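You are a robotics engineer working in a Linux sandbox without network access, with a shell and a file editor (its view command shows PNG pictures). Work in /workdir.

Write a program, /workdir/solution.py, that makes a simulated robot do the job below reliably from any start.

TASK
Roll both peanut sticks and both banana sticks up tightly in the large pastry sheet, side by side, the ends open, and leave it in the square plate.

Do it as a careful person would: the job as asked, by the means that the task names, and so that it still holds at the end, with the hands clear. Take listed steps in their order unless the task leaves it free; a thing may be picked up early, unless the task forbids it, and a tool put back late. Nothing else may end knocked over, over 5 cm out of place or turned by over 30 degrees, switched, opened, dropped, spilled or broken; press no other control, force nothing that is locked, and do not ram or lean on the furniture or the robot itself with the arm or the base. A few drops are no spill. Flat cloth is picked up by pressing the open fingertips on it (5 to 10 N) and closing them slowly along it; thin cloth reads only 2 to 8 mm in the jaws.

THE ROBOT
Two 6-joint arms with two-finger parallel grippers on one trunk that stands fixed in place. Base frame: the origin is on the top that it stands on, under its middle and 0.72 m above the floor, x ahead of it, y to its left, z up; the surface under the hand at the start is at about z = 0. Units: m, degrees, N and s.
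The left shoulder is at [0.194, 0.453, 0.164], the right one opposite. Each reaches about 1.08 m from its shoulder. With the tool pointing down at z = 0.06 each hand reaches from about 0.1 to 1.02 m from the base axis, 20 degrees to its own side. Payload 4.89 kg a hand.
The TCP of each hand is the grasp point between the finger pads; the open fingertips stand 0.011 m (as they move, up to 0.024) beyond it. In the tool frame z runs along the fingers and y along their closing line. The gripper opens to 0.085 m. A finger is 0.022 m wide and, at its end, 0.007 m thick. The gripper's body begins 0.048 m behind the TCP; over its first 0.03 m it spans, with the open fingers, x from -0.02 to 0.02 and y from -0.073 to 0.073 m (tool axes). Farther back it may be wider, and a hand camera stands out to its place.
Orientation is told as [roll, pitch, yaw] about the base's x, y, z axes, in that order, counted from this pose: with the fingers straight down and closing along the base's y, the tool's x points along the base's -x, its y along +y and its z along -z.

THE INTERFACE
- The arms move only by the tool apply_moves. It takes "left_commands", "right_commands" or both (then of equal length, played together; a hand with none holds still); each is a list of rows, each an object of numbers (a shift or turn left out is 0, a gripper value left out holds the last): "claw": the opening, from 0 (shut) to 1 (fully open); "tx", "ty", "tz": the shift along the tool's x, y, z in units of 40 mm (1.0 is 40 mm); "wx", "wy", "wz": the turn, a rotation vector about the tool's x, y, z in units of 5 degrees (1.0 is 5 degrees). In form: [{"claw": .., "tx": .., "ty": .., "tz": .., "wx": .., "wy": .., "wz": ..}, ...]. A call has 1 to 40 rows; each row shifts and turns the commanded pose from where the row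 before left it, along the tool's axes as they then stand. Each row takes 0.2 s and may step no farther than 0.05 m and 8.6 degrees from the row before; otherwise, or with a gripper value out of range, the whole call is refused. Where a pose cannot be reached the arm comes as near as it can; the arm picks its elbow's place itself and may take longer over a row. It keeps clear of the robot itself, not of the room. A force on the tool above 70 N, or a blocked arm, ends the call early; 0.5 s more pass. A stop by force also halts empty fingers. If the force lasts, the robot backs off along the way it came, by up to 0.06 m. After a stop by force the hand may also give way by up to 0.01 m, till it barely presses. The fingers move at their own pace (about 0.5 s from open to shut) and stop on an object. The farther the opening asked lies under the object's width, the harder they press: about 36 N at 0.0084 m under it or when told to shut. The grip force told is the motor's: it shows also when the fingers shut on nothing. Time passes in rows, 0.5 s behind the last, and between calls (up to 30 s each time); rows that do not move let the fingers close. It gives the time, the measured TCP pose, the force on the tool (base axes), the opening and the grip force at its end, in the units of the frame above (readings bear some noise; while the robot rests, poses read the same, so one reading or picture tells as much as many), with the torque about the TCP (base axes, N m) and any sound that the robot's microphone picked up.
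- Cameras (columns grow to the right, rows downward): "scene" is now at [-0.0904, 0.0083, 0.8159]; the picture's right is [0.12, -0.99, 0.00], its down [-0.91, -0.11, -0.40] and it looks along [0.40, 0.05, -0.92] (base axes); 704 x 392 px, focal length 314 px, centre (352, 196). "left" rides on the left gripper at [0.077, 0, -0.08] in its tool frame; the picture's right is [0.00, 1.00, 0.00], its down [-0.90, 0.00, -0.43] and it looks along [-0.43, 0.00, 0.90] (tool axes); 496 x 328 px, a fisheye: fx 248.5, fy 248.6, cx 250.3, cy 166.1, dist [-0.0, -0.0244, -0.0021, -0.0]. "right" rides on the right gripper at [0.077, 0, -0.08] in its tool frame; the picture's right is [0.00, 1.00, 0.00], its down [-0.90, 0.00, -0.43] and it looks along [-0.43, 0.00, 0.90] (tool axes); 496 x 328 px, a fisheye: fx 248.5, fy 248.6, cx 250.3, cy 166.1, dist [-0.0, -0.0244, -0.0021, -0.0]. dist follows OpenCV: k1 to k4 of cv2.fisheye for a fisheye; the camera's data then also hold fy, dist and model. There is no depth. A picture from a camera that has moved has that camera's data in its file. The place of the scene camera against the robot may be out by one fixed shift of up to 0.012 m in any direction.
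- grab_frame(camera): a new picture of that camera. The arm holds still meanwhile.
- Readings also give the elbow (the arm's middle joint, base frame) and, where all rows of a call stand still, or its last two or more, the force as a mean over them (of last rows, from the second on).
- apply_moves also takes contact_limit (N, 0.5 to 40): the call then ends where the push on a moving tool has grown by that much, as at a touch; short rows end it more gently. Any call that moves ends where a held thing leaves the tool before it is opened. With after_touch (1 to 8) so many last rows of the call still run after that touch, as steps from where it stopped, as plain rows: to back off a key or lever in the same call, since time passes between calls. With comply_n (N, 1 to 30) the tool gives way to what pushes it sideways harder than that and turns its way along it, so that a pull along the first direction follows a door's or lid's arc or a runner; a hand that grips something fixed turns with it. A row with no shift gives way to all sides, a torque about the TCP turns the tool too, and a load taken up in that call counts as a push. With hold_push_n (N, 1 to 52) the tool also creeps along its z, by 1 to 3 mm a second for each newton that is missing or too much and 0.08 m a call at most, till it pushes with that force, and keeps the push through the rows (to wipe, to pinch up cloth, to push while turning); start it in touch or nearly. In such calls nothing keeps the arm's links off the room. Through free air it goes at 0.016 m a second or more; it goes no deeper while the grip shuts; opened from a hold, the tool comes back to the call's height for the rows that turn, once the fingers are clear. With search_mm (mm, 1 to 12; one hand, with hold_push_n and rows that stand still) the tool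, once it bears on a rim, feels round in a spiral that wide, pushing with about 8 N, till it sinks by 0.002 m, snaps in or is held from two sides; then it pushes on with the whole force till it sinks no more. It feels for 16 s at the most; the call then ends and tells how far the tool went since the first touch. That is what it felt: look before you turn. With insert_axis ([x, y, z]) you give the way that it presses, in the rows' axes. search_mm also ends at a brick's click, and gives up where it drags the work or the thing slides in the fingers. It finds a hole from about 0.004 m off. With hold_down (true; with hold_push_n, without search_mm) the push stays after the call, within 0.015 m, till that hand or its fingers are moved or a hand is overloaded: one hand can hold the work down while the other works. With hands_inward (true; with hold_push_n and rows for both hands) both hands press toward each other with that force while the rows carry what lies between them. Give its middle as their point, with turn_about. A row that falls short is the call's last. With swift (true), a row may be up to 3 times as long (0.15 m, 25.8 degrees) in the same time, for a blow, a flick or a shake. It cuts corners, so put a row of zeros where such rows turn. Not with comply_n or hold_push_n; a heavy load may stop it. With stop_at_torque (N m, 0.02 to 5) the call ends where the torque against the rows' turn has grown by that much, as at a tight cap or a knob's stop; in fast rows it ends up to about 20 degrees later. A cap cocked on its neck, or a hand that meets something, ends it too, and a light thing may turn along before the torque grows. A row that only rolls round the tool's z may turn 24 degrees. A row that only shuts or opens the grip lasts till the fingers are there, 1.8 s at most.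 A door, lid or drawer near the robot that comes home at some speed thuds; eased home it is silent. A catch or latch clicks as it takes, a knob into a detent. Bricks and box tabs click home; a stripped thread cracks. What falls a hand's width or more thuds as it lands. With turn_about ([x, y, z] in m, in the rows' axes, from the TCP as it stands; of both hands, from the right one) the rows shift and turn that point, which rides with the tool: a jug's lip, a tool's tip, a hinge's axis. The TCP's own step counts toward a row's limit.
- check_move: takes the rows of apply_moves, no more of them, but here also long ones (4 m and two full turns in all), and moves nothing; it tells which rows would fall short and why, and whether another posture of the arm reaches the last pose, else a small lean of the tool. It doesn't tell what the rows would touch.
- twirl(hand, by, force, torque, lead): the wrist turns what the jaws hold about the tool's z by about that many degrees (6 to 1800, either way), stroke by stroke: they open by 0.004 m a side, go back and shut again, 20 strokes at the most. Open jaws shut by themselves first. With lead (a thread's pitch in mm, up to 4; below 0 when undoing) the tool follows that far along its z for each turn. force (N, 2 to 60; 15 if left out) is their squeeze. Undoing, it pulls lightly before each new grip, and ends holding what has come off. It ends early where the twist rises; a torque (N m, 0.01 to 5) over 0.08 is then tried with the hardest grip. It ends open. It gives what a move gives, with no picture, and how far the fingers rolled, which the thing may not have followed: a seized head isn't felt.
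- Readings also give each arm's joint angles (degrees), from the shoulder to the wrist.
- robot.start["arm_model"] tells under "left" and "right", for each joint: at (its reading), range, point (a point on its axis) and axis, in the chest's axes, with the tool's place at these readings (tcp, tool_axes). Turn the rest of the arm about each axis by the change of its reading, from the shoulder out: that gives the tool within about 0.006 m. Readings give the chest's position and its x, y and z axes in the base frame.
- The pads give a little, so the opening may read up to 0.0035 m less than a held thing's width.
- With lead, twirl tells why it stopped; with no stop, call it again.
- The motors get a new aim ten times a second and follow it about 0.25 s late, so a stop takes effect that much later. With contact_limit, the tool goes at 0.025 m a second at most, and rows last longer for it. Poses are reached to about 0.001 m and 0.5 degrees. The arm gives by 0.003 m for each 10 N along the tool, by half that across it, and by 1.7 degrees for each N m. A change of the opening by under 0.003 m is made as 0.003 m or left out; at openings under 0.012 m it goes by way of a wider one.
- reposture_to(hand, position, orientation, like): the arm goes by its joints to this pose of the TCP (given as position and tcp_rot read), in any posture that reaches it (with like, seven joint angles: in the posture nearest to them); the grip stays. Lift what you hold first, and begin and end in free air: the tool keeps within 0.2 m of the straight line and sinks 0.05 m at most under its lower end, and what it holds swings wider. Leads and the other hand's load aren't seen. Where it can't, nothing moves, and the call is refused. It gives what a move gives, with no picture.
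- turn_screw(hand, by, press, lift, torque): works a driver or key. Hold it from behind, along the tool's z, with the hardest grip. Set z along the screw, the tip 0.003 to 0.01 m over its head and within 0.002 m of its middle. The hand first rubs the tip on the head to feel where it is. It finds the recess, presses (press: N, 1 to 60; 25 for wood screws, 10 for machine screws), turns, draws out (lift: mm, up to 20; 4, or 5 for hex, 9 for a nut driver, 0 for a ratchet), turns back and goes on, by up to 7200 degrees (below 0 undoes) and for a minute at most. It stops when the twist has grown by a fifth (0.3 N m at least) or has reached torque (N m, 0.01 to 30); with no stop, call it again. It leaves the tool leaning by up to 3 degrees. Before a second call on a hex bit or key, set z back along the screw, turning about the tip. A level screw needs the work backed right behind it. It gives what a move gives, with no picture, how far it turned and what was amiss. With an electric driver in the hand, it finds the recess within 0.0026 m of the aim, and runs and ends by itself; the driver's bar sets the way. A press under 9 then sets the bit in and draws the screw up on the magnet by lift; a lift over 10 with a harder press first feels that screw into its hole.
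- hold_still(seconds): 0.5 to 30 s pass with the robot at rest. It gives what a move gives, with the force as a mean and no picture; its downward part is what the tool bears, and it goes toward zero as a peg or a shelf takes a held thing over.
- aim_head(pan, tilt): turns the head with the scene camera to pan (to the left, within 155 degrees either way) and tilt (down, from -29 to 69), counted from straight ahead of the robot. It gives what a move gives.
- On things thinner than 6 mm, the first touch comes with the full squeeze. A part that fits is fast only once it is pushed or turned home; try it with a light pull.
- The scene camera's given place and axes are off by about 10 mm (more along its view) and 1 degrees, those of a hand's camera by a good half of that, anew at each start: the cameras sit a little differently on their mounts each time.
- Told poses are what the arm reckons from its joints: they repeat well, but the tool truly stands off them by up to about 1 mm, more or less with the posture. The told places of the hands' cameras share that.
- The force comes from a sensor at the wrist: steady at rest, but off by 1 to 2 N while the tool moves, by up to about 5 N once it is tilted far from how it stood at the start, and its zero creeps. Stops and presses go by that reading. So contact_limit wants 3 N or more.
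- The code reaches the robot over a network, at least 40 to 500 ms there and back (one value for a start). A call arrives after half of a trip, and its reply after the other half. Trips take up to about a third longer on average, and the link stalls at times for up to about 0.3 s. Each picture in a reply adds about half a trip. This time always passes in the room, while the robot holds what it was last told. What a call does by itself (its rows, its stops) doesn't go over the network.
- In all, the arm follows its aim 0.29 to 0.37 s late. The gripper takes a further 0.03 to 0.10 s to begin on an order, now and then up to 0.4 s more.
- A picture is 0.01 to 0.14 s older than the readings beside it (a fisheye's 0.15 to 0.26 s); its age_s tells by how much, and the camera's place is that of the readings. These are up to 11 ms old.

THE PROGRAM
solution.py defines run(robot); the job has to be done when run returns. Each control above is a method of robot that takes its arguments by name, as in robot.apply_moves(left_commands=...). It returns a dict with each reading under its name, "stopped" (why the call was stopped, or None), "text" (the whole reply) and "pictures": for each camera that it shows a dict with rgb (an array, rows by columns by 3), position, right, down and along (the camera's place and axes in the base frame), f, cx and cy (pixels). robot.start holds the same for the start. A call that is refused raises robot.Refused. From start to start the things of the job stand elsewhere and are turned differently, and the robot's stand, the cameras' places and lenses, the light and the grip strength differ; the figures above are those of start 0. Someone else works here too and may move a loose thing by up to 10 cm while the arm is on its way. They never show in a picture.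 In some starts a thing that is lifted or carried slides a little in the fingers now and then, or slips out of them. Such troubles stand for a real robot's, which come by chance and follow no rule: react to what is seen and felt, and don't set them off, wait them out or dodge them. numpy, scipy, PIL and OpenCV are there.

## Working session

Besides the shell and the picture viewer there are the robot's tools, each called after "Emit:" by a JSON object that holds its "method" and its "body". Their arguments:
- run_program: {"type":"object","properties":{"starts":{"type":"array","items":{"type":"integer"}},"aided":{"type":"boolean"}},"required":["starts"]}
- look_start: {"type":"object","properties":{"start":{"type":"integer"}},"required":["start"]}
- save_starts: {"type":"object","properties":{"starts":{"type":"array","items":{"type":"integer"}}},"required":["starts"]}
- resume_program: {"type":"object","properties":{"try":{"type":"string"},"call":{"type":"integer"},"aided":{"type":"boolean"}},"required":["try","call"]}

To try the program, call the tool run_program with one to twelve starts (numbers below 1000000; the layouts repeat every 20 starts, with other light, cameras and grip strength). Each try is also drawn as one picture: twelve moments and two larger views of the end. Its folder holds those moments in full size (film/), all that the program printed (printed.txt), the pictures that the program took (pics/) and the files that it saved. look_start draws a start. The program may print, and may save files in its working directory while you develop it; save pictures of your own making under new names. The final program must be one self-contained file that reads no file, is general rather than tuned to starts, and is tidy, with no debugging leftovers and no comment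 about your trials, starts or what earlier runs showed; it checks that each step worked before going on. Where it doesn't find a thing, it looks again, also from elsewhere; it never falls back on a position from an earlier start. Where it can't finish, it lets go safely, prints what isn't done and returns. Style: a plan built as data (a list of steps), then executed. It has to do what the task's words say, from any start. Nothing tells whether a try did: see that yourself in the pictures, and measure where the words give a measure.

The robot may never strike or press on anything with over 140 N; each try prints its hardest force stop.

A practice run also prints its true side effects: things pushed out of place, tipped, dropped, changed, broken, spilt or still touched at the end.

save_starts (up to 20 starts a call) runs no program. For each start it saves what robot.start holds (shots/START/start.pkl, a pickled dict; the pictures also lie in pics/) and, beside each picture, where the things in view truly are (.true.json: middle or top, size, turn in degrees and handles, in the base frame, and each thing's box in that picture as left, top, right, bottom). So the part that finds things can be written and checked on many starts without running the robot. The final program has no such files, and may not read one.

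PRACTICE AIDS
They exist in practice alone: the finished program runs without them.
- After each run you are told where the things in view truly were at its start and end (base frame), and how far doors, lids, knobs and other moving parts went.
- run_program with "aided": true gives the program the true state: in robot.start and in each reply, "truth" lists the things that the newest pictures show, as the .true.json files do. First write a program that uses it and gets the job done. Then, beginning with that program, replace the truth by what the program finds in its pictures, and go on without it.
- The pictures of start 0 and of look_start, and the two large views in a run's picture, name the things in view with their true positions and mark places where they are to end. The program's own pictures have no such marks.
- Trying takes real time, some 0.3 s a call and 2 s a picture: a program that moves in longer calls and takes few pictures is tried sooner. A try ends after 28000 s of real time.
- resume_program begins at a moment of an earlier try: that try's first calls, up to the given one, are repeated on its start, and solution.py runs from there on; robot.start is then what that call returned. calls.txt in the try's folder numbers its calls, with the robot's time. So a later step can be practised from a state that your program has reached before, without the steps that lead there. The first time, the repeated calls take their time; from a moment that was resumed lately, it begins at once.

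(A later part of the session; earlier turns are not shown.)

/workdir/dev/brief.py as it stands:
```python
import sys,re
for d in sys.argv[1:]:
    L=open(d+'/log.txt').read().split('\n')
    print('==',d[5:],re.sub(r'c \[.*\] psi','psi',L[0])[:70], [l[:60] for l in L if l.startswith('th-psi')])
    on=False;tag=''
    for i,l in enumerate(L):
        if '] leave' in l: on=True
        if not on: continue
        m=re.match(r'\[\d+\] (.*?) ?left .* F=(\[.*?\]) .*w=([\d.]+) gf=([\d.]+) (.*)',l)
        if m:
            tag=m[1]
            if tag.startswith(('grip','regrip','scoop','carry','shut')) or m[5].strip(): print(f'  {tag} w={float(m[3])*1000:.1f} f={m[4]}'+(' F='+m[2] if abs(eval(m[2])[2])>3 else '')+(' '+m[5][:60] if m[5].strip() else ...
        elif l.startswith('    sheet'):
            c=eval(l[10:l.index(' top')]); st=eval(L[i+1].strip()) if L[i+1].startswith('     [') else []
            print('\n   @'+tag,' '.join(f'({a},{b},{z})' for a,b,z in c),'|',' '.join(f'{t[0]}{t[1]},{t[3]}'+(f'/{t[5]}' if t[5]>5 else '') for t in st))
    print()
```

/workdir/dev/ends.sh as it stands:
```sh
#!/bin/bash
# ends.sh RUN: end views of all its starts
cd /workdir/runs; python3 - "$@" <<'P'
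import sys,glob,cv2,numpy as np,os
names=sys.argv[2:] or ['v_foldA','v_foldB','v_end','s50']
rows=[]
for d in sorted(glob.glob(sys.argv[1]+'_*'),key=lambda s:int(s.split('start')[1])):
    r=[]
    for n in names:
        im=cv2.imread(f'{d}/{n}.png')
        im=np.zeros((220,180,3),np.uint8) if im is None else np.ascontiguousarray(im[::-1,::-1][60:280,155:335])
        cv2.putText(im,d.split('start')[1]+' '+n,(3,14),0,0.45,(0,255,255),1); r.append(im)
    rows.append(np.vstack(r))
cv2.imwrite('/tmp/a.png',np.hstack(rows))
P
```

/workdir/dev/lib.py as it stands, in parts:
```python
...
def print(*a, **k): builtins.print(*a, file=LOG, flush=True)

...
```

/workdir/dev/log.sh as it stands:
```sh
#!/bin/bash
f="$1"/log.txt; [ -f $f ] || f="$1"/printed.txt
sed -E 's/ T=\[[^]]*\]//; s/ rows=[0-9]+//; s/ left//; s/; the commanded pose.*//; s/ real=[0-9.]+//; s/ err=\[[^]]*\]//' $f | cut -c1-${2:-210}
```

Emit:
{"method": "run_program", "body": {"starts": [0,7,8,13,14,15], "aided": true}}

```text
start 0: the program ran to its end; ended at 142 s after 87 calls; force stops 0; side effects: none; picture: runs/039_start0/film.png
truly, at the start (base frame, m): plate top [0.43, -0.151, 0.004], turned 90.0 degrees; large pastry sheet middle [0.181, 0.062, 0.008], its own corners [[0.075, 0.112, 0.008], [0.091, -0.012, 0.008], [0.287, 0.012, 0.008], [0.272, 0.136, 0.008]], 100% lying open; peanut stick middle [0.193, 0.344, 0.012], turned 0.0 degrees; peanut stick middle [0.193, 0.303, 0.012], turned 0.0 degrees; banana stick middle [0.193, 0.262, 0.012], turned 0.0 degrees; banana stick middle [0.193, 0.221, 0.012], turned 0.0 degrees; wide bowl middle [0.412, 0.073, 0.041], turned 90.0 degrees; pastry wrapper middle [0.433, 0.06, 0.011], its own corners [[0.46, 0.041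, 0.022], [0.446, 0.085, 0.009], [0.405, 0.077, 0.008], [0.416, 0.039, 0.01]], 100% lying open; pastry wrapper middle [0.448, 0.088, 0.01], its own corners [[0.467, 0.068, 0.02], [0.458, 0.111, 0.027], [0.431, 0.107, 0.004], [0.431, 0.062, 0.004]], 93% lying open; pastry wrapper middle [0.43, 0.066, 0.009], its own corners [[0.464, 0.048, 0.023], [0.443, 0.091, 0.008], [0.398, 0.084, 0.006], [0.412, 0.042, 0.008]], 100% lying open; pastry wrapper middle [0.434, 0.073, 0.008], its own corners [[0.467, 0.057, 0.022], [0.449, 0.096, 0.011], [0.402, 0.088, 0.006], [0.414, 0.049, 0.008]], 100% lying open; pastry wrapper middle [0.419, 0.066, 0.01], its own corners [[0.455, 0.062, 0.014], [0.427, 0.097, 0.006], [0.385, 0.071, 0.006], [0.407, 0.034, 0.01]], 100% lying open; pastry wrapper middle [0.425, 0.049, 0.008], its own corners [[0.449, 0.033, 0.019], [0.451, 0.071, 0.006], [0.395, 0.065, 0.005], [0.404, 0.028, 0.01]], 100% lying open; pastry wrapper middle [0.416, 0.053, 0.009], its own corners [[0.444, 0.036, 0.015], [0.437, 0.075, 0.008], [0.389, 0.069, 0.005], [0.393, 0.031, 0.01]], 100% lying open; pastry wrapper middle [0.412, 0.064, 0.01], its own corners [[0.441, 0.054, 0.012], [0.425, 0.09, 0.008], [0.386, 0.077, 0.006], [0.403, 0.034, 0.01]], 100% lying open; pastry wrapper middle [0.431, 0.077, 0.007], its own corners [[0.466, 0.066, 0.02], [0.445, 0.106, 0.012], [0.395, 0.085, 0.005], [0.413, 0.05, 0.008]], 100% lying open
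truly, at the end (base frame, m): plate top [0.429, -0.151, 0.004], turned 90.0 degrees; large pastry sheet middle [0.423, -0.155, 0.025], its own corners [[0.436, -0.216, 0.035], [0.376, -0.111, 0.036], [0.421, -0.089, 0.034], [0.471, -0.193, 0.014]], 26% lying open; peanut stick middle [0.426, -0.151, 0.013], turned -57.0 degrees; peanut stick middle [0.412, -0.16, 0.013], turned -57.0 degrees; square plate middle [0.429, -0.151, 0.018], turned 90.0 degrees; peanut roll middle [0.464, -0.115, 0.009], turned 123.0 degrees; peanut roll middle [0.471, -0.104, 0.009], turned 123.0 degrees; peanut roll middle [0.48, -0.097, 0.009], turned 123.0 degrees; peanut roll middle [0.488, -0.091, 0.011], turned 126.0 degrees; pastry wrapper middle [0.416, 0.053, 0.009], its own corners [[0.444, 0.036, 0.015], [0.437, 0.075, 0.008], [0.389, 0.069, 0.005], [0.393, 0.031, 0.01]], 100% lying open; pastry wrapper middle [0.425, 0.049, 0.008], its own corners [[0.449, 0.033, 0.019], [0.451, 0.071, 0.006], [0.395, 0.065, 0.005], [0.404, 0.028, 0.01]], 100% lying open; pastry wrapper middle [0.424, 0.051, 0.006], its own corners [[0.438, 0.029, 0.015], [0.451, 0.065, 0.005], [0.41, 0.076, 0.005], [0.398, 0.037, 0.006]], 100% lying open; wide bowl middle [0.412, 0.073, 0.041], turned 90.0 degrees; pastry wrapper middle [0.412, 0.064, 0.01], its own corners [[0.441, 0.054, 0.012], [0.425, 0.09, 0.008], [0.386, 0.077, 0.006], [0.403, 0.034, 0.01]], 100% lying open; pastry wrapper middle [0.433, 0.06, 0.011], its own corners [[0.46, 0.041, 0.022], [0.446, 0.085, 0.009], [0.405, 0.077, 0.008], [0.416, 0.039, 0.01]], 100% lying open; pastry wrapper middle [0.419, 0.066, 0.01], its own corners [[0.455, 0.062, 0.014], [0.427, 0.097, 0.006], [0.385, 0.071, 0.006], [0.407, 0.034, 0.01]], 100% lying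 open

start 7: the program ran to its end; ended at 156 s after 82 calls; force stops 0; side effects: none; picture: runs/039_start7/film.png
truly, at the start (base frame, m): plate top [0.43, -0.151, 0.004], turned 90.0 degrees; large pastry sheet middle [0.184, 0.05, 0.008], its own corners [[0.091, 0.122, 0.008], [0.079, -0.003, 0.008], [0.276, -0.022, 0.008], [0.288, 0.102, 0.008]], 100% lying open; peanut stick middle [0.183, 0.342, 0.012], turned 1.0 degrees; peanut stick middle [0.184, 0.301, 0.012], turned 1.0 degrees; banana stick middle [0.185, 0.26, 0.012], turned 1.0 degrees; banana stick middle [0.186, 0.219, 0.012], turned 1.0 degrees; wide bowl middle [0.412, 0.073, 0.041], turned 90.0 degrees; pastry wrapper middle [0.433, 0.06, 0.011], its own corners [[0.46, 0.041, 0.022], [0.446, 0.085, 0.009], [0.405, 0.077, 0.008], [0.416, 0.039, 0.01]], 100% lying open; pastry wrapper middle [0.43, 0.066, 0.009], its own corners [[0.464, 0.048, 0.023], [0.443, 0.091, 0.008], [0.398, 0.084, 0.006], [0.412, 0.042, 0.008]], 100% lying open; pastry wrapper middle [0.448, 0.088, 0.01], its own corners [[0.467, 0.068, 0.02], [0.458, 0.111, 0.027], [0.431, 0.107, 0.004], [0.431, 0.062, 0.004]], 93% lying open; pastry wrapper middle [0.425, 0.049, 0.008], its own corners [[0.449, 0.033, 0.019], [0.451, 0.071, 0.006], [0.395, 0.065, 0.005], [0.404, 0.028, 0.01]], 100% lying open; pastry wrapper middle [0.434, 0.073, 0.008], its own corners [[0.467, 0.057, 0.022], [0.449, 0.096, 0.011], [0.402, 0.088, 0.006], [0.414, 0.049, 0.008]], 100% lying open; pastry wrapper middle [0.419, 0.066, 0.01], its own corners [[0.455, 0.062, 0.014], [0.427, 0.097, 0.006], [0.385, 0.071, 0.006], [0.407, 0.034, 0.01]], 100% lying open; pastry wrapper middle [0.416, 0.053, 0.009], its own corners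 [[0.444, 0.036, 0.015], [0.437, 0.075, 0.008], [0.389, 0.069, 0.005], [0.393, 0.031, 0.01]], 100% lying open; pastry wrapper middle [0.412, 0.064, 0.01], its own corners [[0.441, 0.054, 0.012], [0.425, 0.09, 0.008], [0.386, 0.077, 0.006], [0.403, 0.034, 0.01]], 100% lying open; pastry wrapper middle [0.431, 0.077, 0.007], its own corners [[0.466, 0.066, 0.02], [0.445, 0.106, 0.012], [0.395, 0.085, 0.005], [0.413, 0.05, 0.008]], 100% lying open
truly, at the end (base frame, m): plate top [0.429, -0.151, 0.004], turned 90.0 degrees; large pastry sheet middle [0.421, -0.156, 0.024], its own corners [[0.436, -0.216, 0.035], [0.375, -0.11, 0.036], [0.414, -0.09, 0.02], [0.476, -0.197, 0.025]], 28% lying open; peanut stick middle [0.427, -0.153, 0.013], turned -57.0 degrees; peanut stick middle [0.411, -0.16, 0.013], turned -57.0 degrees; square plate middle [0.429, -0.151, 0.018], turned 90.0 degrees; peanut roll middle [0.464, -0.115, 0.009], turned 123.0 degrees; peanut roll middle [0.471, -0.104, 0.009], turned 123.0 degrees; peanut roll middle [0.48, -0.097, 0.009], turned 123.0 degrees; peanut roll middle [0.488, -0.091, 0.011], turned 126.0 degrees; pastry wrapper middle [0.414, 0.044, 0.006], its own corners [[0.435, 0.035, 0.007], [0.416, 0.072, 0.004], [0.392, 0.052, 0.004], [0.411, 0.019, 0.019]], 100% lying open; pastry wrapper middle [0.416, 0.053, 0.009], its own corners [[0.444, 0.036, 0.015], [0.437, 0.075, 0.008], [0.389, 0.069, 0.005], [0.393, 0.031, 0.01]], 100% lying open; pastry wrapper middle [0.419, 0.049, 0.006], its own corners [[0.426, 0.025, 0.014], [0.445, 0.051, 0.005], [0.414, 0.078, 0.004], [0.391, 0.045, 0.005]], 100% lying open; pastry wrapper middle [0.425, 0.049, 0.008], its own corners [[0.449, 0.033, 0.019], [0.451, 0.071, 0.006], [0.395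, 0.065, 0.005], [0.404, 0.028, 0.01]], 100% lying open; pastry wrapper middle [0.424, 0.051, 0.006], its own corners [[0.438, 0.029, 0.015], [0.451, 0.065, 0.005], [0.41, 0.076, 0.005], [0.398, 0.037, 0.006]], 100% lying open; wide bowl middle [0.412, 0.073, 0.041], turned 90.0 degrees; pastry wrapper middle [0.408, 0.061, 0.006], its own corners [[0.411, 0.033, 0.009], [0.435, 0.065, 0.006], [0.406, 0.089, 0.004], [0.38, 0.057, 0.004]], 100% lying open

start 8: the program ran to its end; ended at 149 s after 78 calls; force stops 0; side effects: none; picture: runs/039_start8/film.png
truly, at the start (base frame, m): plate top [0.48, -0.151, 0.004], turned 90.0 degrees; large pastry sheet middle [0.246, 0.063, 0.008], its own corners [[0.151, 0.132, 0.008], [0.143, 0.007, 0.008], [0.341, -0.005, 0.008], [0.348, 0.12, 0.008]], 100% lying open; peanut stick middle [0.243, 0.344, 0.012], turned 0.0 degrees; peanut stick middle [0.243, 0.303, 0.012], turned 0.0 degrees; banana stick middle [0.243, 0.262, 0.012], turned 0.0 degrees; banana stick middle [0.243, 0.221, 0.012], turned 0.0 degrees; wide bowl middle [0.462, 0.073, 0.041], turned 90.0 degrees; pastry wrapper middle [0.483, 0.06, 0.011], its own corners [[0.51, 0.041, 0.022], [0.496, 0.085, 0.009], [0.455, 0.077, 0.008], [0.466, 0.039, 0.01]], 100% lying open; pastry wrapper middle [0.466, 0.053, 0.009], its own corners [[0.494, 0.036, 0.015], [0.487, 0.075, 0.008], [0.439, 0.069, 0.005], [0.443, 0.031, 0.01]], 100% lying open; pastry wrapper middle [0.462, 0.064, 0.01], its own corners [[0.491, 0.054, 0.012], [0.475, 0.09, 0.008], [0.436, 0.077, 0.006], [0.453, 0.034, 0.01]], 100% lying open; pastry wrapper middle [0.475, 0.049, 0.008], its own corners [[0.499, 0.033, 0.019], [0.501, 0.071, 0.006], [0.445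, 0.065, 0.005], [0.454, 0.028, 0.01]], 100% lying open; pastry wrapper middle [0.469, 0.066, 0.01], its own corners [[0.505, 0.062, 0.014], [0.477, 0.097, 0.006], [0.435, 0.071, 0.006], [0.457, 0.034, 0.01]], 100% lying open; pastry wrapper middle [0.48, 0.066, 0.009], its own corners [[0.514, 0.048, 0.023], [0.493, 0.091, 0.008], [0.448, 0.084, 0.006], [0.462, 0.042, 0.008]], 100% lying open; pastry wrapper middle [0.462, 0.068, 0.009], its own corners [[0.487, 0.051, 0.011], [0.484, 0.094, 0.006], [0.439, 0.082, 0.006], [0.437, 0.043, 0.006]], 100% lying open; pastry wrapper middle [0.484, 0.073, 0.008], its own corners [[0.517, 0.057, 0.022], [0.499, 0.096, 0.011], [0.452, 0.088, 0.006], [0.464, 0.049, 0.008]], 100% lying open; pastry wrapper middle [0.481, 0.077, 0.007], its own corners [[0.516, 0.066, 0.02], [0.495, 0.106, 0.012], [0.445, 0.085, 0.005], [0.463, 0.05, 0.008]], 100% lying open
truly, at the end (base frame, m): large pastry sheet middle [0.474, -0.154, 0.024], its own corners [[0.491, -0.214, 0.036], [0.428, -0.112, 0.036], [0.462, -0.089, 0.014], [0.525, -0.191, 0.013]], 27% lying open; peanut stick middle [0.478, -0.153, 0.013], turned -57.0 degrees; peanut stick middle [0.464, -0.162, 0.013], turned -57.0 degrees; square plate middle [0.479, -0.151, 0.018], turned 90.0 degrees; peanut roll middle [0.514, -0.115, 0.009], turned 123.0 degrees; peanut roll middle [0.521, -0.104, 0.009], turned 123.0 degrees; peanut roll middle [0.53, -0.097, 0.009], turned 123.0 degrees; peanut roll middle [0.538, -0.091, 0.011], turned 126.0 degrees; pastry wrapper middle [0.464, 0.044, 0.006], its own corners [[0.485, 0.035, 0.007], [0.466, 0.072, 0.004], [0.442, 0.052, 0.004], [0.461, 0.019, 0.019]], 100% lying open; pastry wrapper middle [0.466, 0.053, 0.009], its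 own corners [[0.494, 0.036, 0.015], [0.487, 0.075, 0.008], [0.439, 0.069, 0.005], [0.443, 0.031, 0.01]], 100% lying open; pastry wrapper middle [0.469, 0.049, 0.006], its own corners [[0.476, 0.025, 0.014], [0.495, 0.051, 0.005], [0.464, 0.078, 0.004], [0.441, 0.045, 0.005]], 100% lying open; pastry wrapper middle [0.475, 0.049, 0.008], its own corners [[0.499, 0.033, 0.019], [0.501, 0.071, 0.006], [0.445, 0.065, 0.005], [0.454, 0.028, 0.01]], 100% lying open; pastry wrapper middle [0.474, 0.051, 0.006], its own corners [[0.488, 0.029, 0.015], [0.501, 0.065, 0.005], [0.46, 0.076, 0.005], [0.448, 0.037, 0.006]], 100% lying open; wide bowl middle [0.462, 0.073, 0.041], turned 90.0 degrees; pastry wrapper middle [0.462, 0.064, 0.01], its own corners [[0.491, 0.054, 0.012], [0.475, 0.09, 0.008], [0.436, 0.077, 0.006], [0.453, 0.034, 0.01]], 100% lying open; pastry wrapper middle [0.483, 0.06, 0.011], its own corners [[0.51, 0.041, 0.022], [0.496, 0.085, 0.009], [0.455, 0.077, 0.008], [0.466, 0.039, 0.01]], 100% lying open

start 13: the program ran to its end; ended at 139 s after 75 calls; force stops 0; side effects: none; picture: runs/039_start13/film.png
truly, at the start (base frame, m): plate top [0.43, -0.251, 0.004], turned 90.0 degrees; large pastry sheet middle [0.221, -0.03, 0.008], its own corners [[0.122, 0.032, 0.008], [0.122, -0.092, 0.008], [0.32, -0.092, 0.008], [0.32, 0.032, 0.008]], 100% lying open; peanut stick middle [0.193, 0.244, 0.012], turned 0.0 degrees; peanut stick middle [0.193, 0.203, 0.012], turned 0.0 degrees; banana stick middle [0.193, 0.162, 0.012], turned 0.0 degrees; banana stick middle [0.193, 0.121, 0.012], turned 0.0 degrees; wide bowl middle [0.412, -0.027, 0.041], turned 90.0 degrees; pastry wrapper middle [0.448, -0.012, 0.01],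 its own corners [[0.467, -0.032, 0.02], [0.458, 0.011, 0.027], [0.431, 0.007, 0.004], [0.431, -0.038, 0.004]], 93% lying open; pastry wrapper middle [0.433, -0.04, 0.011], its own corners [[0.46, -0.059, 0.022], [0.446, -0.015, 0.009], [0.405, -0.023, 0.008], [0.416, -0.061, 0.01]], 100% lying open; pastry wrapper middle [0.434, -0.027, 0.008], its own corners [[0.467, -0.043, 0.022], [0.449, -0.004, 0.011], [0.402, -0.012, 0.006], [0.414, -0.051, 0.008]], 100% lying open; pastry wrapper middle [0.43, -0.034, 0.009], its own corners [[0.464, -0.052, 0.023], [0.443, -0.009, 0.008], [0.398, -0.016, 0.006], [0.412, -0.058, 0.008]], 100% lying open; pastry wrapper middle [0.419, -0.034, 0.01], its own corners [[0.455, -0.038, 0.014], [0.427, -0.003, 0.006], [0.385, -0.029, 0.006], [0.407, -0.066, 0.01]], 100% lying open; pastry wrapper middle [0.431, -0.023, 0.007], its own corners [[0.466, -0.034, 0.02], [0.445, 0.006, 0.012], [0.395, -0.015, 0.005], [0.413, -0.05, 0.008]], 100% lying open; pastry wrapper middle [0.412, -0.036, 0.01], its own corners [[0.441, -0.046, 0.012], [0.425, -0.01, 0.008], [0.386, -0.023, 0.006], [0.403, -0.066, 0.01]], 100% lying open; pastry wrapper middle [0.412, -0.032, 0.009], its own corners [[0.437, -0.049, 0.011], [0.434, -0.006, 0.006], [0.389, -0.018, 0.006], [0.387, -0.057, 0.006]], 100% lying open; pastry wrapper middle [0.416, -0.047, 0.009], its own corners [[0.444, -0.064, 0.015], [0.437, -0.025, 0.008], [0.389, -0.031, 0.005], [0.393, -0.069, 0.01]], 100% lying open
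truly, at the end (base frame, m): plate top [0.429, -0.251, 0.004], turned 90.0 degrees; large pastry sheet middle [0.422, -0.257, 0.025], its own corners [[0.437, -0.318, 0.036], [0.374, -0.216, 0.036], [0.413, -0.19, 0.015], [0.475, -0.296, 0.017]], 27% lying open; peanut stick middle [0.426, -0.255, 0.013], turned -57.0 degrees; peanut stick middle [0.412, -0.263, 0.013], turned -57.0 degrees; square plate middle [0.429, -0.251, 0.018], turned 90.0 degrees; peanut roll middle [0.464, -0.215, 0.009], turned 123.0 degrees; peanut roll middle [0.471, -0.204, 0.009], turned 123.0 degrees; peanut roll middle [0.48, -0.197, 0.009], turned 123.0 degrees; peanut roll middle [0.488, -0.191, 0.011], turned 126.0 degrees; pastry wrapper middle [0.416, -0.047, 0.009], its own corners [[0.444, -0.064, 0.015], [0.437, -0.025, 0.008], [0.389, -0.031, 0.005], [0.393, -0.069, 0.01]], 100% lying open; pastry wrapper middle [0.419, -0.051, 0.006], its own corners [[0.426, -0.075, 0.014], [0.445, -0.049, 0.005], [0.414, -0.022, 0.004], [0.391, -0.055, 0.005]], 100% lying open; pastry wrapper middle [0.425, -0.051, 0.008], its own corners [[0.449, -0.067, 0.019], [0.451, -0.029, 0.006], [0.395, -0.035, 0.005], [0.404, -0.072, 0.01]], 100% lying open; pastry wrapper middle [0.424, -0.049, 0.006], its own corners [[0.438, -0.071, 0.015], [0.451, -0.035, 0.005], [0.41, -0.024, 0.005], [0.398, -0.063, 0.006]], 100% lying open; wide bowl middle [0.412, -0.027, 0.041], turned 90.0 degrees; pastry wrapper middle [0.412, -0.036, 0.01], its own corners [[0.441, -0.046, 0.012], [0.425, -0.01, 0.008], [0.386, -0.023, 0.006], [0.403, -0.066, 0.01]], 100% lying open; pastry wrapper middle [0.433, -0.04, 0.011], its own corners [[0.46, -0.059, 0.022], [0.446, -0.015, 0.009], [0.405, -0.023, 0.008], [0.416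, -0.061, 0.01]], 100% lying open

start 14: the program ran to its end; ended at 143 s after 80 calls; force stops 0; side effects: none; picture: runs/039_start14/film.png
truly, at the start (base frame, m): plate top [0.43, -0.251, 0.004], turned 90.0 degrees; large pastry sheet middle [0.203, -0.035, 0.008], its own corners [[0.104, 0.028, 0.008], [0.103, -0.097, 0.008], [0.301, -0.098, 0.008], [0.302, 0.027, 0.008]], 100% lying open; peanut stick middle [0.193, 0.244, 0.012], turned 0.0 degrees; peanut stick middle [0.193, 0.203, 0.012], turned 0.0 degrees; banana stick middle [0.193, 0.162, 0.012], turned 0.0 degrees; banana stick middle [0.193, 0.121, 0.012], turned 0.0 degrees; wide bowl middle [0.412, -0.027, 0.041], turned 90.0 degrees; pastry wrapper middle [0.448, -0.012, 0.01], its own corners [[0.467, -0.032, 0.02], [0.458, 0.011, 0.027], [0.431, 0.007, 0.004], [0.431, -0.038, 0.004]], 93% lying open; pastry wrapper middle [0.433, -0.04, 0.011], its own corners [[0.46, -0.059, 0.022], [0.446, -0.015, 0.009], [0.405, -0.023, 0.008], [0.416, -0.061, 0.01]], 100% lying open; pastry wrapper middle [0.434, -0.027, 0.008], its own corners [[0.467, -0.043, 0.022], [0.449, -0.004, 0.011], [0.402, -0.012, 0.006], [0.414, -0.051, 0.008]], 100% lying open; pastry wrapper middle [0.43, -0.034, 0.009], its own corners [[0.464, -0.052, 0.023], [0.443, -0.009, 0.008], [0.398, -0.016, 0.006], [0.412, -0.058, 0.008]], 100% lying open; pastry wrapper middle [0.431, -0.023, 0.007], its own corners [[0.466, -0.034, 0.02], [0.445, 0.006, 0.012], [0.395, -0.015, 0.005], [0.413, -0.05, 0.008]], 100% lying open; pastry wrapper middle [0.419, -0.034, 0.01], its own corners [[0.455, -0.038, 0.014], [0.427, -0.003, 0.006], [0.385, -0.029, 0.006], [0.407, -0.066, 0.01]], 100% lying open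; pastry wrapper middle [0.412, -0.036, 0.01], its own corners [[0.441, -0.046, 0.012], [0.425, -0.01, 0.008], [0.386, -0.023, 0.006], [0.403, -0.066, 0.01]], 100% lying open; pastry wrapper middle [0.412, -0.032, 0.009], its own corners [[0.437, -0.049, 0.011], [0.434, -0.006, 0.006], [0.389, -0.018, 0.006], [0.387, -0.057, 0.006]], 100% lying open; pastry wrapper middle [0.425, -0.051, 0.008], its own corners [[0.449, -0.067, 0.019], [0.451, -0.029, 0.006], [0.395, -0.035, 0.005], [0.404, -0.072, 0.01]], 100% lying open
truly, at the end (base frame, m): plate top [0.43, -0.251, 0.004], turned 90.0 degrees; large pastry sheet middle [0.421, -0.257, 0.025], its own corners [[0.436, -0.32, 0.035], [0.372, -0.218, 0.034], [0.41, -0.192, 0.014], [0.471, -0.295, 0.015]], 26% lying open; peanut stick middle [0.426, -0.254, 0.013], turned -57.0 degrees; peanut stick middle [0.412, -0.262, 0.013], turned -57.0 degrees; square plate middle [0.43, -0.251, 0.018], turned 90.0 degrees; peanut roll middle [0.464, -0.215, 0.009], turned 123.0 degrees; peanut roll middle [0.471, -0.204, 0.009], turned 123.0 degrees; peanut roll middle [0.48, -0.197, 0.009], turned 123.0 degrees; peanut roll middle [0.488, -0.191, 0.011], turned 126.0 degrees; pastry wrapper middle [0.414, -0.056, 0.006], its own corners [[0.435, -0.065, 0.007], [0.416, -0.028, 0.004], [0.392, -0.048, 0.004], [0.411, -0.081, 0.019]], 100% lying open; pastry wrapper middle [0.416, -0.047, 0.009], its own corners [[0.444, -0.064, 0.015], [0.437, -0.025, 0.008], [0.389, -0.031, 0.005], [0.393, -0.069, 0.01]], 100% lying open; pastry wrapper middle [0.419, -0.051, 0.006], its own corners [[0.426, -0.075, 0.014], [0.445, -0.049, 0.005], [0.414, -0.022, 0.004], [0.391, -0.055, 0.005]], 100% lying open; pastry wrapper middle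 [0.425, -0.051, 0.008], its own corners [[0.449, -0.067, 0.019], [0.451, -0.029, 0.006], [0.395, -0.035, 0.005], [0.404, -0.072, 0.01]], 100% lying open; pastry wrapper middle [0.424, -0.049, 0.006], its own corners [[0.438, -0.071, 0.015], [0.451, -0.035, 0.005], [0.41, -0.024, 0.005], [0.398, -0.063, 0.006]], 100% lying open; wide bowl middle [0.412, -0.027, 0.041], turned 90.0 degrees; pastry wrapper middle [0.408, -0.039, 0.006], its own corners [[0.411, -0.067, 0.009], [0.435, -0.035, 0.006], [0.406, -0.011, 0.004], [0.38, -0.043, 0.004]], 100% lying open

start 15: the program ran to its end; ended at 125 s after 74 calls; force stops 0; side effects: none; picture: runs/039_start15/film.png
truly, at the start (base frame, m): plate top [0.48, -0.201, 0.004], turned 90.0 degrees; large pastry sheet middle [0.235, -0.013, 0.008], its own corners [[0.158, 0.075, 0.008], [0.122, -0.045, 0.008], [0.312, -0.102, 0.008], [0.348, 0.018, 0.008]], 100% lying open; peanut stick middle [0.243, 0.294, 0.012], turned 0.0 degrees; peanut stick middle [0.243, 0.253, 0.012], turned 0.0 degrees; banana stick middle [0.243, 0.212, 0.012], turned 0.0 degrees; banana stick middle [0.243, 0.171, 0.012], turned 0.0 degrees; wide bowl middle [0.462, 0.023, 0.041], turned 90.0 degrees; peanut middle [0.43, 0.148, 0.023], turned 103.0 degrees; peanut middle [0.444, 0.139, 0.021], turned -14.0 degrees; pastry wrapper middle [0.462, 0.014, 0.01], its own corners [[0.491, 0.004, 0.012], [0.475, 0.04, 0.008], [0.436, 0.027, 0.006], [0.453, -0.016, 0.01]], 100% lying open; pastry brush middle [0.245, 0.44, 0.006], turned -94.0 degrees; pastry wrapper middle [0.469, 0.016, 0.01], its own corners [[0.505, 0.012, 0.014], [0.477, 0.047, 0.006], [0.435, 0.021, 0.006], [0.457, -0.016, 0.01]], 100%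 lying open; peanut middle [0.431, 0.158, 0.023], turned 95.0 degrees; peanut middle [0.463, 0.134, 0.02], turned 14.0 degrees; peanut middle [0.449, 0.153, 0.023], turned -28.0 degrees; pastry wrapper middle [0.466, 0.003, 0.009], its own corners [[0.494, -0.014, 0.015], [0.487, 0.025, 0.008], [0.439, 0.019, 0.005], [0.443, -0.019, 0.01]], 100% lying open
truly, at the end (base frame, m): plate top [0.479, -0.201, 0.004], turned 90.0 degrees; large pastry sheet middle [0.474, -0.205, 0.025], its own corners [[0.496, -0.263, 0.038], [0.431, -0.163, 0.037], [0.466, -0.142, 0.016], [0.526, -0.242, 0.018]], 26% lying open; peanut stick middle [0.477, -0.203, 0.013], turned -57.0 degrees; peanut stick middle [0.463, -0.212, 0.013], turned -57.0 degrees; banana stick middle [0.479, -0.2, 0.029], turned -58.0 degrees; banana stick middle [0.463, -0.212, 0.029], turned -57.0 degrees; square plate middle [0.479, -0.201, 0.018], turned 90.0 degrees; peanut roll middle [0.514, -0.165, 0.009], turned 123.0 degrees; peanut roll middle [0.521, -0.154, 0.009], turned 123.0 degrees; peanut roll middle [0.53, -0.147, 0.009], turned 123.0 degrees; peanut roll middle [0.538, -0.141, 0.011], turned 126.0 degrees; pastry wrapper middle [0.464, -0.006, 0.006], its own corners [[0.485, -0.015, 0.007], [0.466, 0.022, 0.004], [0.442, 0.002, 0.004], [0.461, -0.031, 0.019]], 100% lying open; pastry wrapper middle [0.466, 0.003, 0.009], its own corners [[0.494, -0.014, 0.015], [0.487, 0.025, 0.008], [0.439, 0.019, 0.005], [0.443, -0.019, 0.01]], 100% lying open; pastry wrapper middle [0.469, -0.001, 0.006], its own corners [[0.476, -0.025, 0.014], [0.495, 0.001, 0.005], [0.464, 0.028, 0.004], [0.441, -0.005, 0.005]], 100% lying open; pastry wrapper middle [0.475, -0.001, 0.008], its own corners [[0.499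, -0.017, 0.019], [0.501, 0.021, 0.006], [0.445, 0.015, 0.005], [0.454, -0.022, 0.01]], 100% lying open; pastry wrapper middle [0.474, 0.001, 0.006], its own corners [[0.488, -0.021, 0.015], [0.501, 0.015, 0.005], [0.46, 0.026, 0.005], [0.448, -0.013, 0.006]], 100% lying open
```

```bash
cd /workdir; python3 dev/brief.py runs/039_* | cut -c1-250; grep -h "CHECK tilt.* ok" runs/039_*/log.txt | cut -c7-14 | tr '\n' ';'; dev/ends.sh 039 v_foldA v_foldB v_end s50
```

```text
== 039_start0 layout 0 psi 6.945967620762811 a 72 both 1 ['th-psi 92.7 overhang 12.9', 'th-psi 92.7 overhang 13.3', 'th-psi 108.4 overhang 7.0', 'th-psi 93.6 overhang 12.9', 'th-psi 96.1 overhang 9.2']
  shut w=1.8 f=36.3;
   @ (108,58,38) (103,-62,39) (195,-58,0) (192,57,30) | p79,17 p96,17 b79,33 b96,33
  shut w=1.8 f=36.0;
   @ (95,-59,40) (99,62,40) (145,60,46) (145,-56,21) | p119,17 p102,17 b120,33 b102,33
  grip w=35.3 f=4.6;  regrip 33.3 w=34.7 f=7.3;  carry w=34.7 f=7.2;
   @release (-18,-58,35) (-12,63,36) (38,57,34) (24,-58,14) | p9,13 p-8,13 b8,29 b-9,29

== 039_start13 layout 13 psi 0.0 a 72 both 0 ['th-psi 93.7 overhang 13.0', 'th-psi 94.1 overhang 13.5', 'th-psi 95.0 overhang 13.5', 'th-psi 92.3 overhang 13.5']
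  shut w=1.3 f=35.9;
   @ (106,59,39) (106,-59,38) (198,-63,4) (198,63,7) | p79,17 p96,17 b79,33 b96,33
  scoop w=1.3 f=36.0;
   @ (95,-60,40) (94,60,39) (145,63,28) (143,-60,25) | p119,17 p102,17 b119,33 b102,33
  grip w=34.9 f=5.0;  carry w=34.9 f=5.7;
   @release (-19,-60,36) (-16,60,36) (31,60,15) (25,-62,17) | p6,13 p-10,13 b6,29 b-11,29

== 039_start14 layout 14 psi -0.2893701634405993 a 72 both 1 ['th-psi 88.5 overhang 13.0', 'th-psi 88.0 overhang 13.5', 'th-psi 98.5 overhang 10.9', 'th-psi 92.1 overhang 13.0', 'th-psi 92.7 overhang 9.5']
  shut w=1.7 f=26.1;
   @ (106,60,39) (107,-60,37) (195,-60,22) (195,60,23) | p80,17 p96,17 b80,33 b96,33
  shut w=1.3 f=25.3;
   @ (94,-61,40) (93,61,38) (141,61,22) (139,-58,20) | p118,17 p101,17 b118,33 b101,33
  grip w=34.9 f=5.2;  carry w=34.9 f=5.8;
   @release (-21,-61,35) (-19,59,34) (27,60,14) (22,-59,15) | p7,13 p-9,13 b6,29 b-10,29

== 039_start15 layout 15 psi -16.69924423399362 a 70 both 0 ['th-psi 90.0 overhang 13.0', 'th-psi 90.0 overhang 12.7', 'th-psi 94.2 overhang 13.1', 'th-psi 91.4 overhang 13.5']
  shut w=1.2 f=45.0;
   @ (101,61,40) (103,-60,39) (198,-63,5) (198,63,7) | p78,17 p95,17 b78,33 b95,33
  scoop w=1.2 f=44.9;
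   @ (99,-61,41) (98,60,40) (146,62,23) (146,-60,21) | p120,17 p103,17 b120,33 b103,33
  grip w=36.0 f=13.5;  regrip 34.9 w=34.3 f=7.3;  carry w=34.3 f=7.0;
   @release (-8,-61,38) (-8,59,37) (32,57,16) (28,-59,18) | p8,13 p-8,13 b12,29/180 b-8,29/90

== 039_start7 layout 7 psi -5.796968619070013 a 72 both 0 ['th-psi 85.2 overhang 12.7', 'th-psi 85.2 overhang 13.9', 'th-psi 114.5 overhang 4.9', 'th-psi 94.4 overhang 12.8']
  shut w=1.2 f=23.2;
   @ (104,58,40) (102,-64,40) (198,-63,3) (198,63,8) | p80,17 p96,17 b80,33 b96,33
  scoop w=1.7 f=22.5;
   @ (94,-58,40) (97,64,40) (142,61,24) (140,-64,28) | p118,17 p101,17 b118,33 b101,33
  grip w=34.8 f=4.6;  regrip 32.4 w=34.8 f=8.5;  carry w=34.8 f=8.0;
   @release (-18,-58,35) (-12,64,36) (32,60,20) (26,-64,25) | p8,13 p-9,13 b8,29 b-9,29

== 039_start8 layout 8 psi -3.485791183122135 a 70 both 1 ['th-psi 79.0 overhang 9.5', 'th-psi 79.1 overhang 13.8', 'th-psi 89.3 overhang 14.1', 'th-psi 90.2 overhang 12.1']
  shut w=1.2 f=44.0;
   @ (100,59,41) (100,-60,40) (197,-61,18) (195,61,21) | p78,17 p94,17 b78,33 b94,33
  shut w=1.5 f=43.7;
   @ (99,-59,41) (99,60,40) (146,62,22) (144,-57,19) | p120,17 p104,17 b120,33 b104,33
  grip w=34.8 f=4.8;  regrip 33.6 w=34.8 f=5.5;  carry w=34.8 f=5.6;
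   @release (-13,-59,36) (-10,61,36) (31,62,14) (28,-58,13) | p9,13 p-7,13 b8,29 b-8,29

tilt 60 ;tilt 20 ;tilt 60 ;tilt 45 ;tilt 60 ;tilt 45 ;tilt 60 ;tilt 60 ;tilt 60 ;tilt 26 ;tilt 60 ;tilt 33 ;
```

View /tmp/a.png

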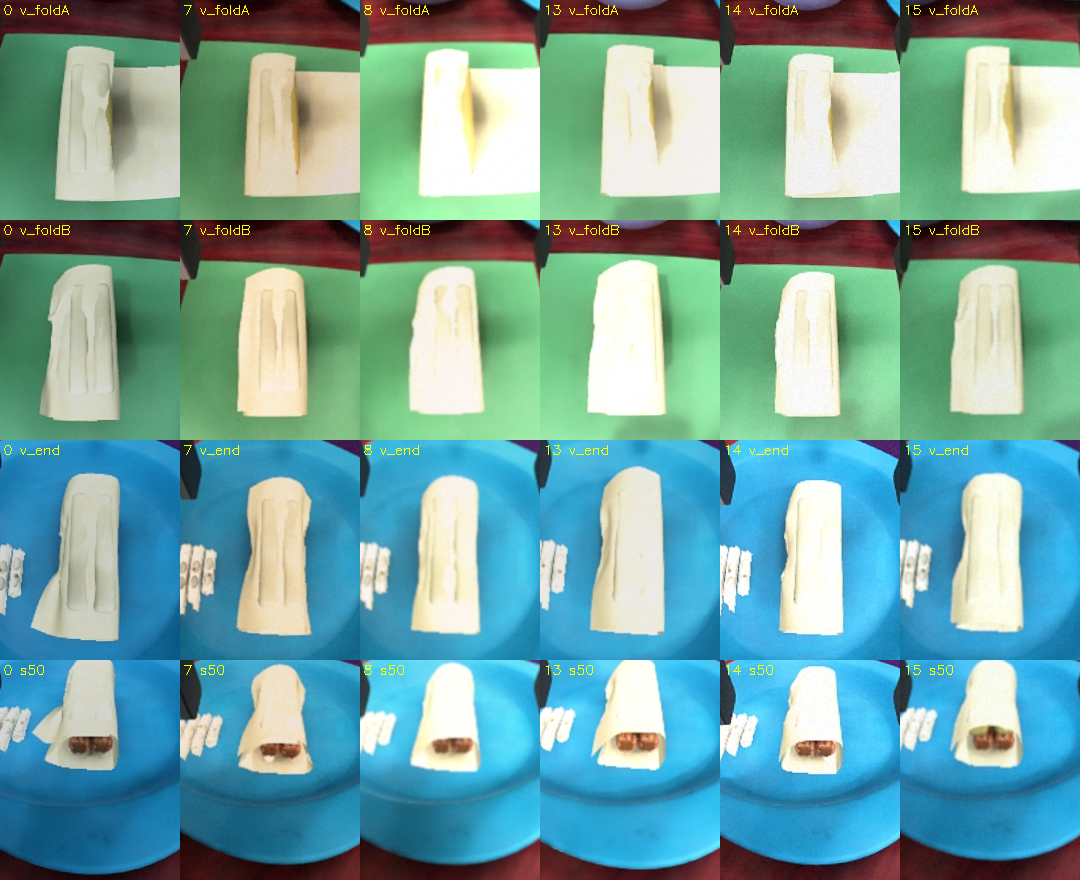

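```bash
cd /workdir; python3 - <<'E'
import pickle
for n in ('v_carry0','v_stack0','v_carry1','v_stack1','v_foldB','v_plate','v_end'):
    p,t=pickle.load(open(f'/workdir/runs/039_start15/{n}.pkl','rb'))
    print(n,[(x['name'][0],x['centre'],x['tilt']) for x in t if x['name'].endswith('stick')])
E
dev/log.sh runs/039_start15 170 | grep -E "gather|carry|grip|square|place|down" | sed -E 's/ p=\[[^]]*\] rot=\[[^]]*\]//'; for r in runs/03[289]_*; do echo -n "$r: "; grep -E "\] (gather|carry|square) " $r/log.txt | sed -E 's/.* w=([0-9.]+) gf=([0-9.]+).*/\1:\2/' | head -5 | tr '\n' ' '; echo; done | sed 's/0\.0//g; s/runs.//'
```

```text
v_carry0 [('p', [0.237, -0.01, 0.058], 0), ('p', [0.233, -0.026, 0.058], 0), ('b', [0.243, 0.212, 0.012], 0), ('b', [0.243, 0.171, 0.012], 0)]
v_stack0 [('p', [0.238, -0.01, 0.017], 0), ('p', [0.233, -0.026, 0.017], 0), ('b', [0.243, 0.212, 0.012], 0), ('b', [0.243, 0.171, 0.012], 0)]
v_carry1 [('p', [0.238, -0.01, 0.017], 0), ('p', [0.233, -0.026, 0.017], 0), ('b', [0.237, -0.01, 0.073], 0), ('b', [0.233, -0.025, 0.073], 0)]
v_stack1 [('p', [0.238, -0.01, 0.017], 1), ('p', [0.233, -0.026, 0.017], 1), ('b', [0.238, -0.009, 0.033], 1), ('b', [0.234, -0.025, 0.033], 1)]
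v_foldB [('p', [0.238, -0.01, 0.017], 0), ('p', [0.233, -0.026, 0.017], 0), ('b', [0.238, -0.01, 0.033], 0), ('b', [0.233, -0.026, 0.033], 0)]
v_plate [('p', [0.476, -0.205, 0.064], 0), ('p', [0.463, -0.213, 0.064], 0), ('b', [0.475, -0.205, 0.09], 147), ('b', [0.463, -0.214, 0.081], 87)]
v_end [('p', [0.477, -0.203, 0.013], 0), ('p', [0.463, -0.212, 0.013], 0), ('b', [0.479, -0.2, 0.029], 180), ('b', [0.463, -0.212, 0.029], 90)]
[9] down t=16.4 F=[0.4, -0.6, 3.7] w=0.0504 gf=0.5 
[20] down t=36.4 F=[0.4, 0.1, 2.6] w=0.0504 gf=0.5 
[26] down t=48.6 F=[-0.7, 2.5, 5.7] w=0.0509 gf=1.0 
[34] gather t=59.0 F=[0.1, -0.2, 0.0] w=0.0324 gf=4.3 
[35] carry t=62.1 F=[0.0, 0.2, 0.2] w=0.0324 gf=4.4 
[37] place t=65.5 F=[-0.1, 0.1, 0.3] w=0.0379 gf=0.0 
[43] gather t=72.9 F=[0.2, -0.2, 1.1] w=0.0312 gf=4.7 
[44] carry t=75.6 F=[0.0, -0.3, -0.1] w=0.0312 gf=5.2 
[46] place t=78.9 F=[0.4, 0.1, 0.0] w=0.0379 gf=0.0 
[49] square t=83.4 F=[0.3, 0.5, -0.3] w=0.0329 gf=1.0 
[64] grip t=114.2 F=[0.5, 1.1, 3.0] w=0.036 gf=13.5 
[65] regrip 34.9 t=116.2 F=[0.8, -0.1, 0.9] w=0.0343 gf=7.3 
[66] carry t=119.3 F=[0.7, 0.8, -0.9] w=0.0343 gf=7.0 
[68] down t=120.9 F=[0.5, 0.5, 0.1] w=0.0343 gf=6.7 
032_start0: 325:4.2 325:4.2 315:2.8 315:2.6 325:1.9 
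032_start10: 324:2.3 324:2.4 317:3.3 317:3.5 324:2.1 
032_start12: 325:2.4 325:2.4 315:2.3 315:2.4 329:0.8 
032_start13: 323:4.7 323:4.8 313:4.5 313:4.4 328:1.5 
032_start14: 323:3.5 323:3.7 313:4.3 313:4.0 328:0.9 
032_start15: 324:5.8 324:5.9 312:4.5 312:5.6 329:1.6 
032_start16: 324:3.1 324:3.0 312:2.6 312:3.0 328:0.9 
032_start4: 324:3.6 324:3.2 312:3.6 312:3.2 324:1.9 
032_start7: 325:3.4 325:3.6 316:3.5 313:3.3 325:2.7 
038_start0: 325:3.6 325:4.4 311:3.5 311:3.4 325:2.5 
038_start1: 325:3.2 325:3.3 313:3.0 313:2.9 325:1.5 
038_start13: 323:2.7 323:3.8 313:3.7 313:4.1 328:1.3 
038_start14: 323:2.6 323:3.1 315:3.5 315:4.0 328:1.3 
038_start15: 324:4.9 324:4.4 312:5.2 312:5.0 329:2.1 
038_start4: 324:3.0 324:3.0 312:2.2 312:2.4 324:3.7 
038_start7: 325:3.5 325:3.1 316:3.2 316:2.8 328:1.3 
038_start8: 324:3.5 324:3.3 312:4.6 312:4.5 327:1.0 
039_start0: 325:2.9 325:3.2 315:2.6 315:3.1 325:3.4 
039_start13: 323:4.3 323:3.9 315:2.6 315:2.7 328:0.6 
039_start14: 323:2.2 323:2.3 315:2.5 315:2.8 323:2.7 
039_start15: 324:4.3 324:4.4 312:4.7 312:5.2 329:1.0 
039_start7: 325:2.4 325:3.0 316:2.7 316:2.8 328:1.1 
039_start8: 324:4.6 324:5.2 312:3.9 312:3.7 324:1.2 
```

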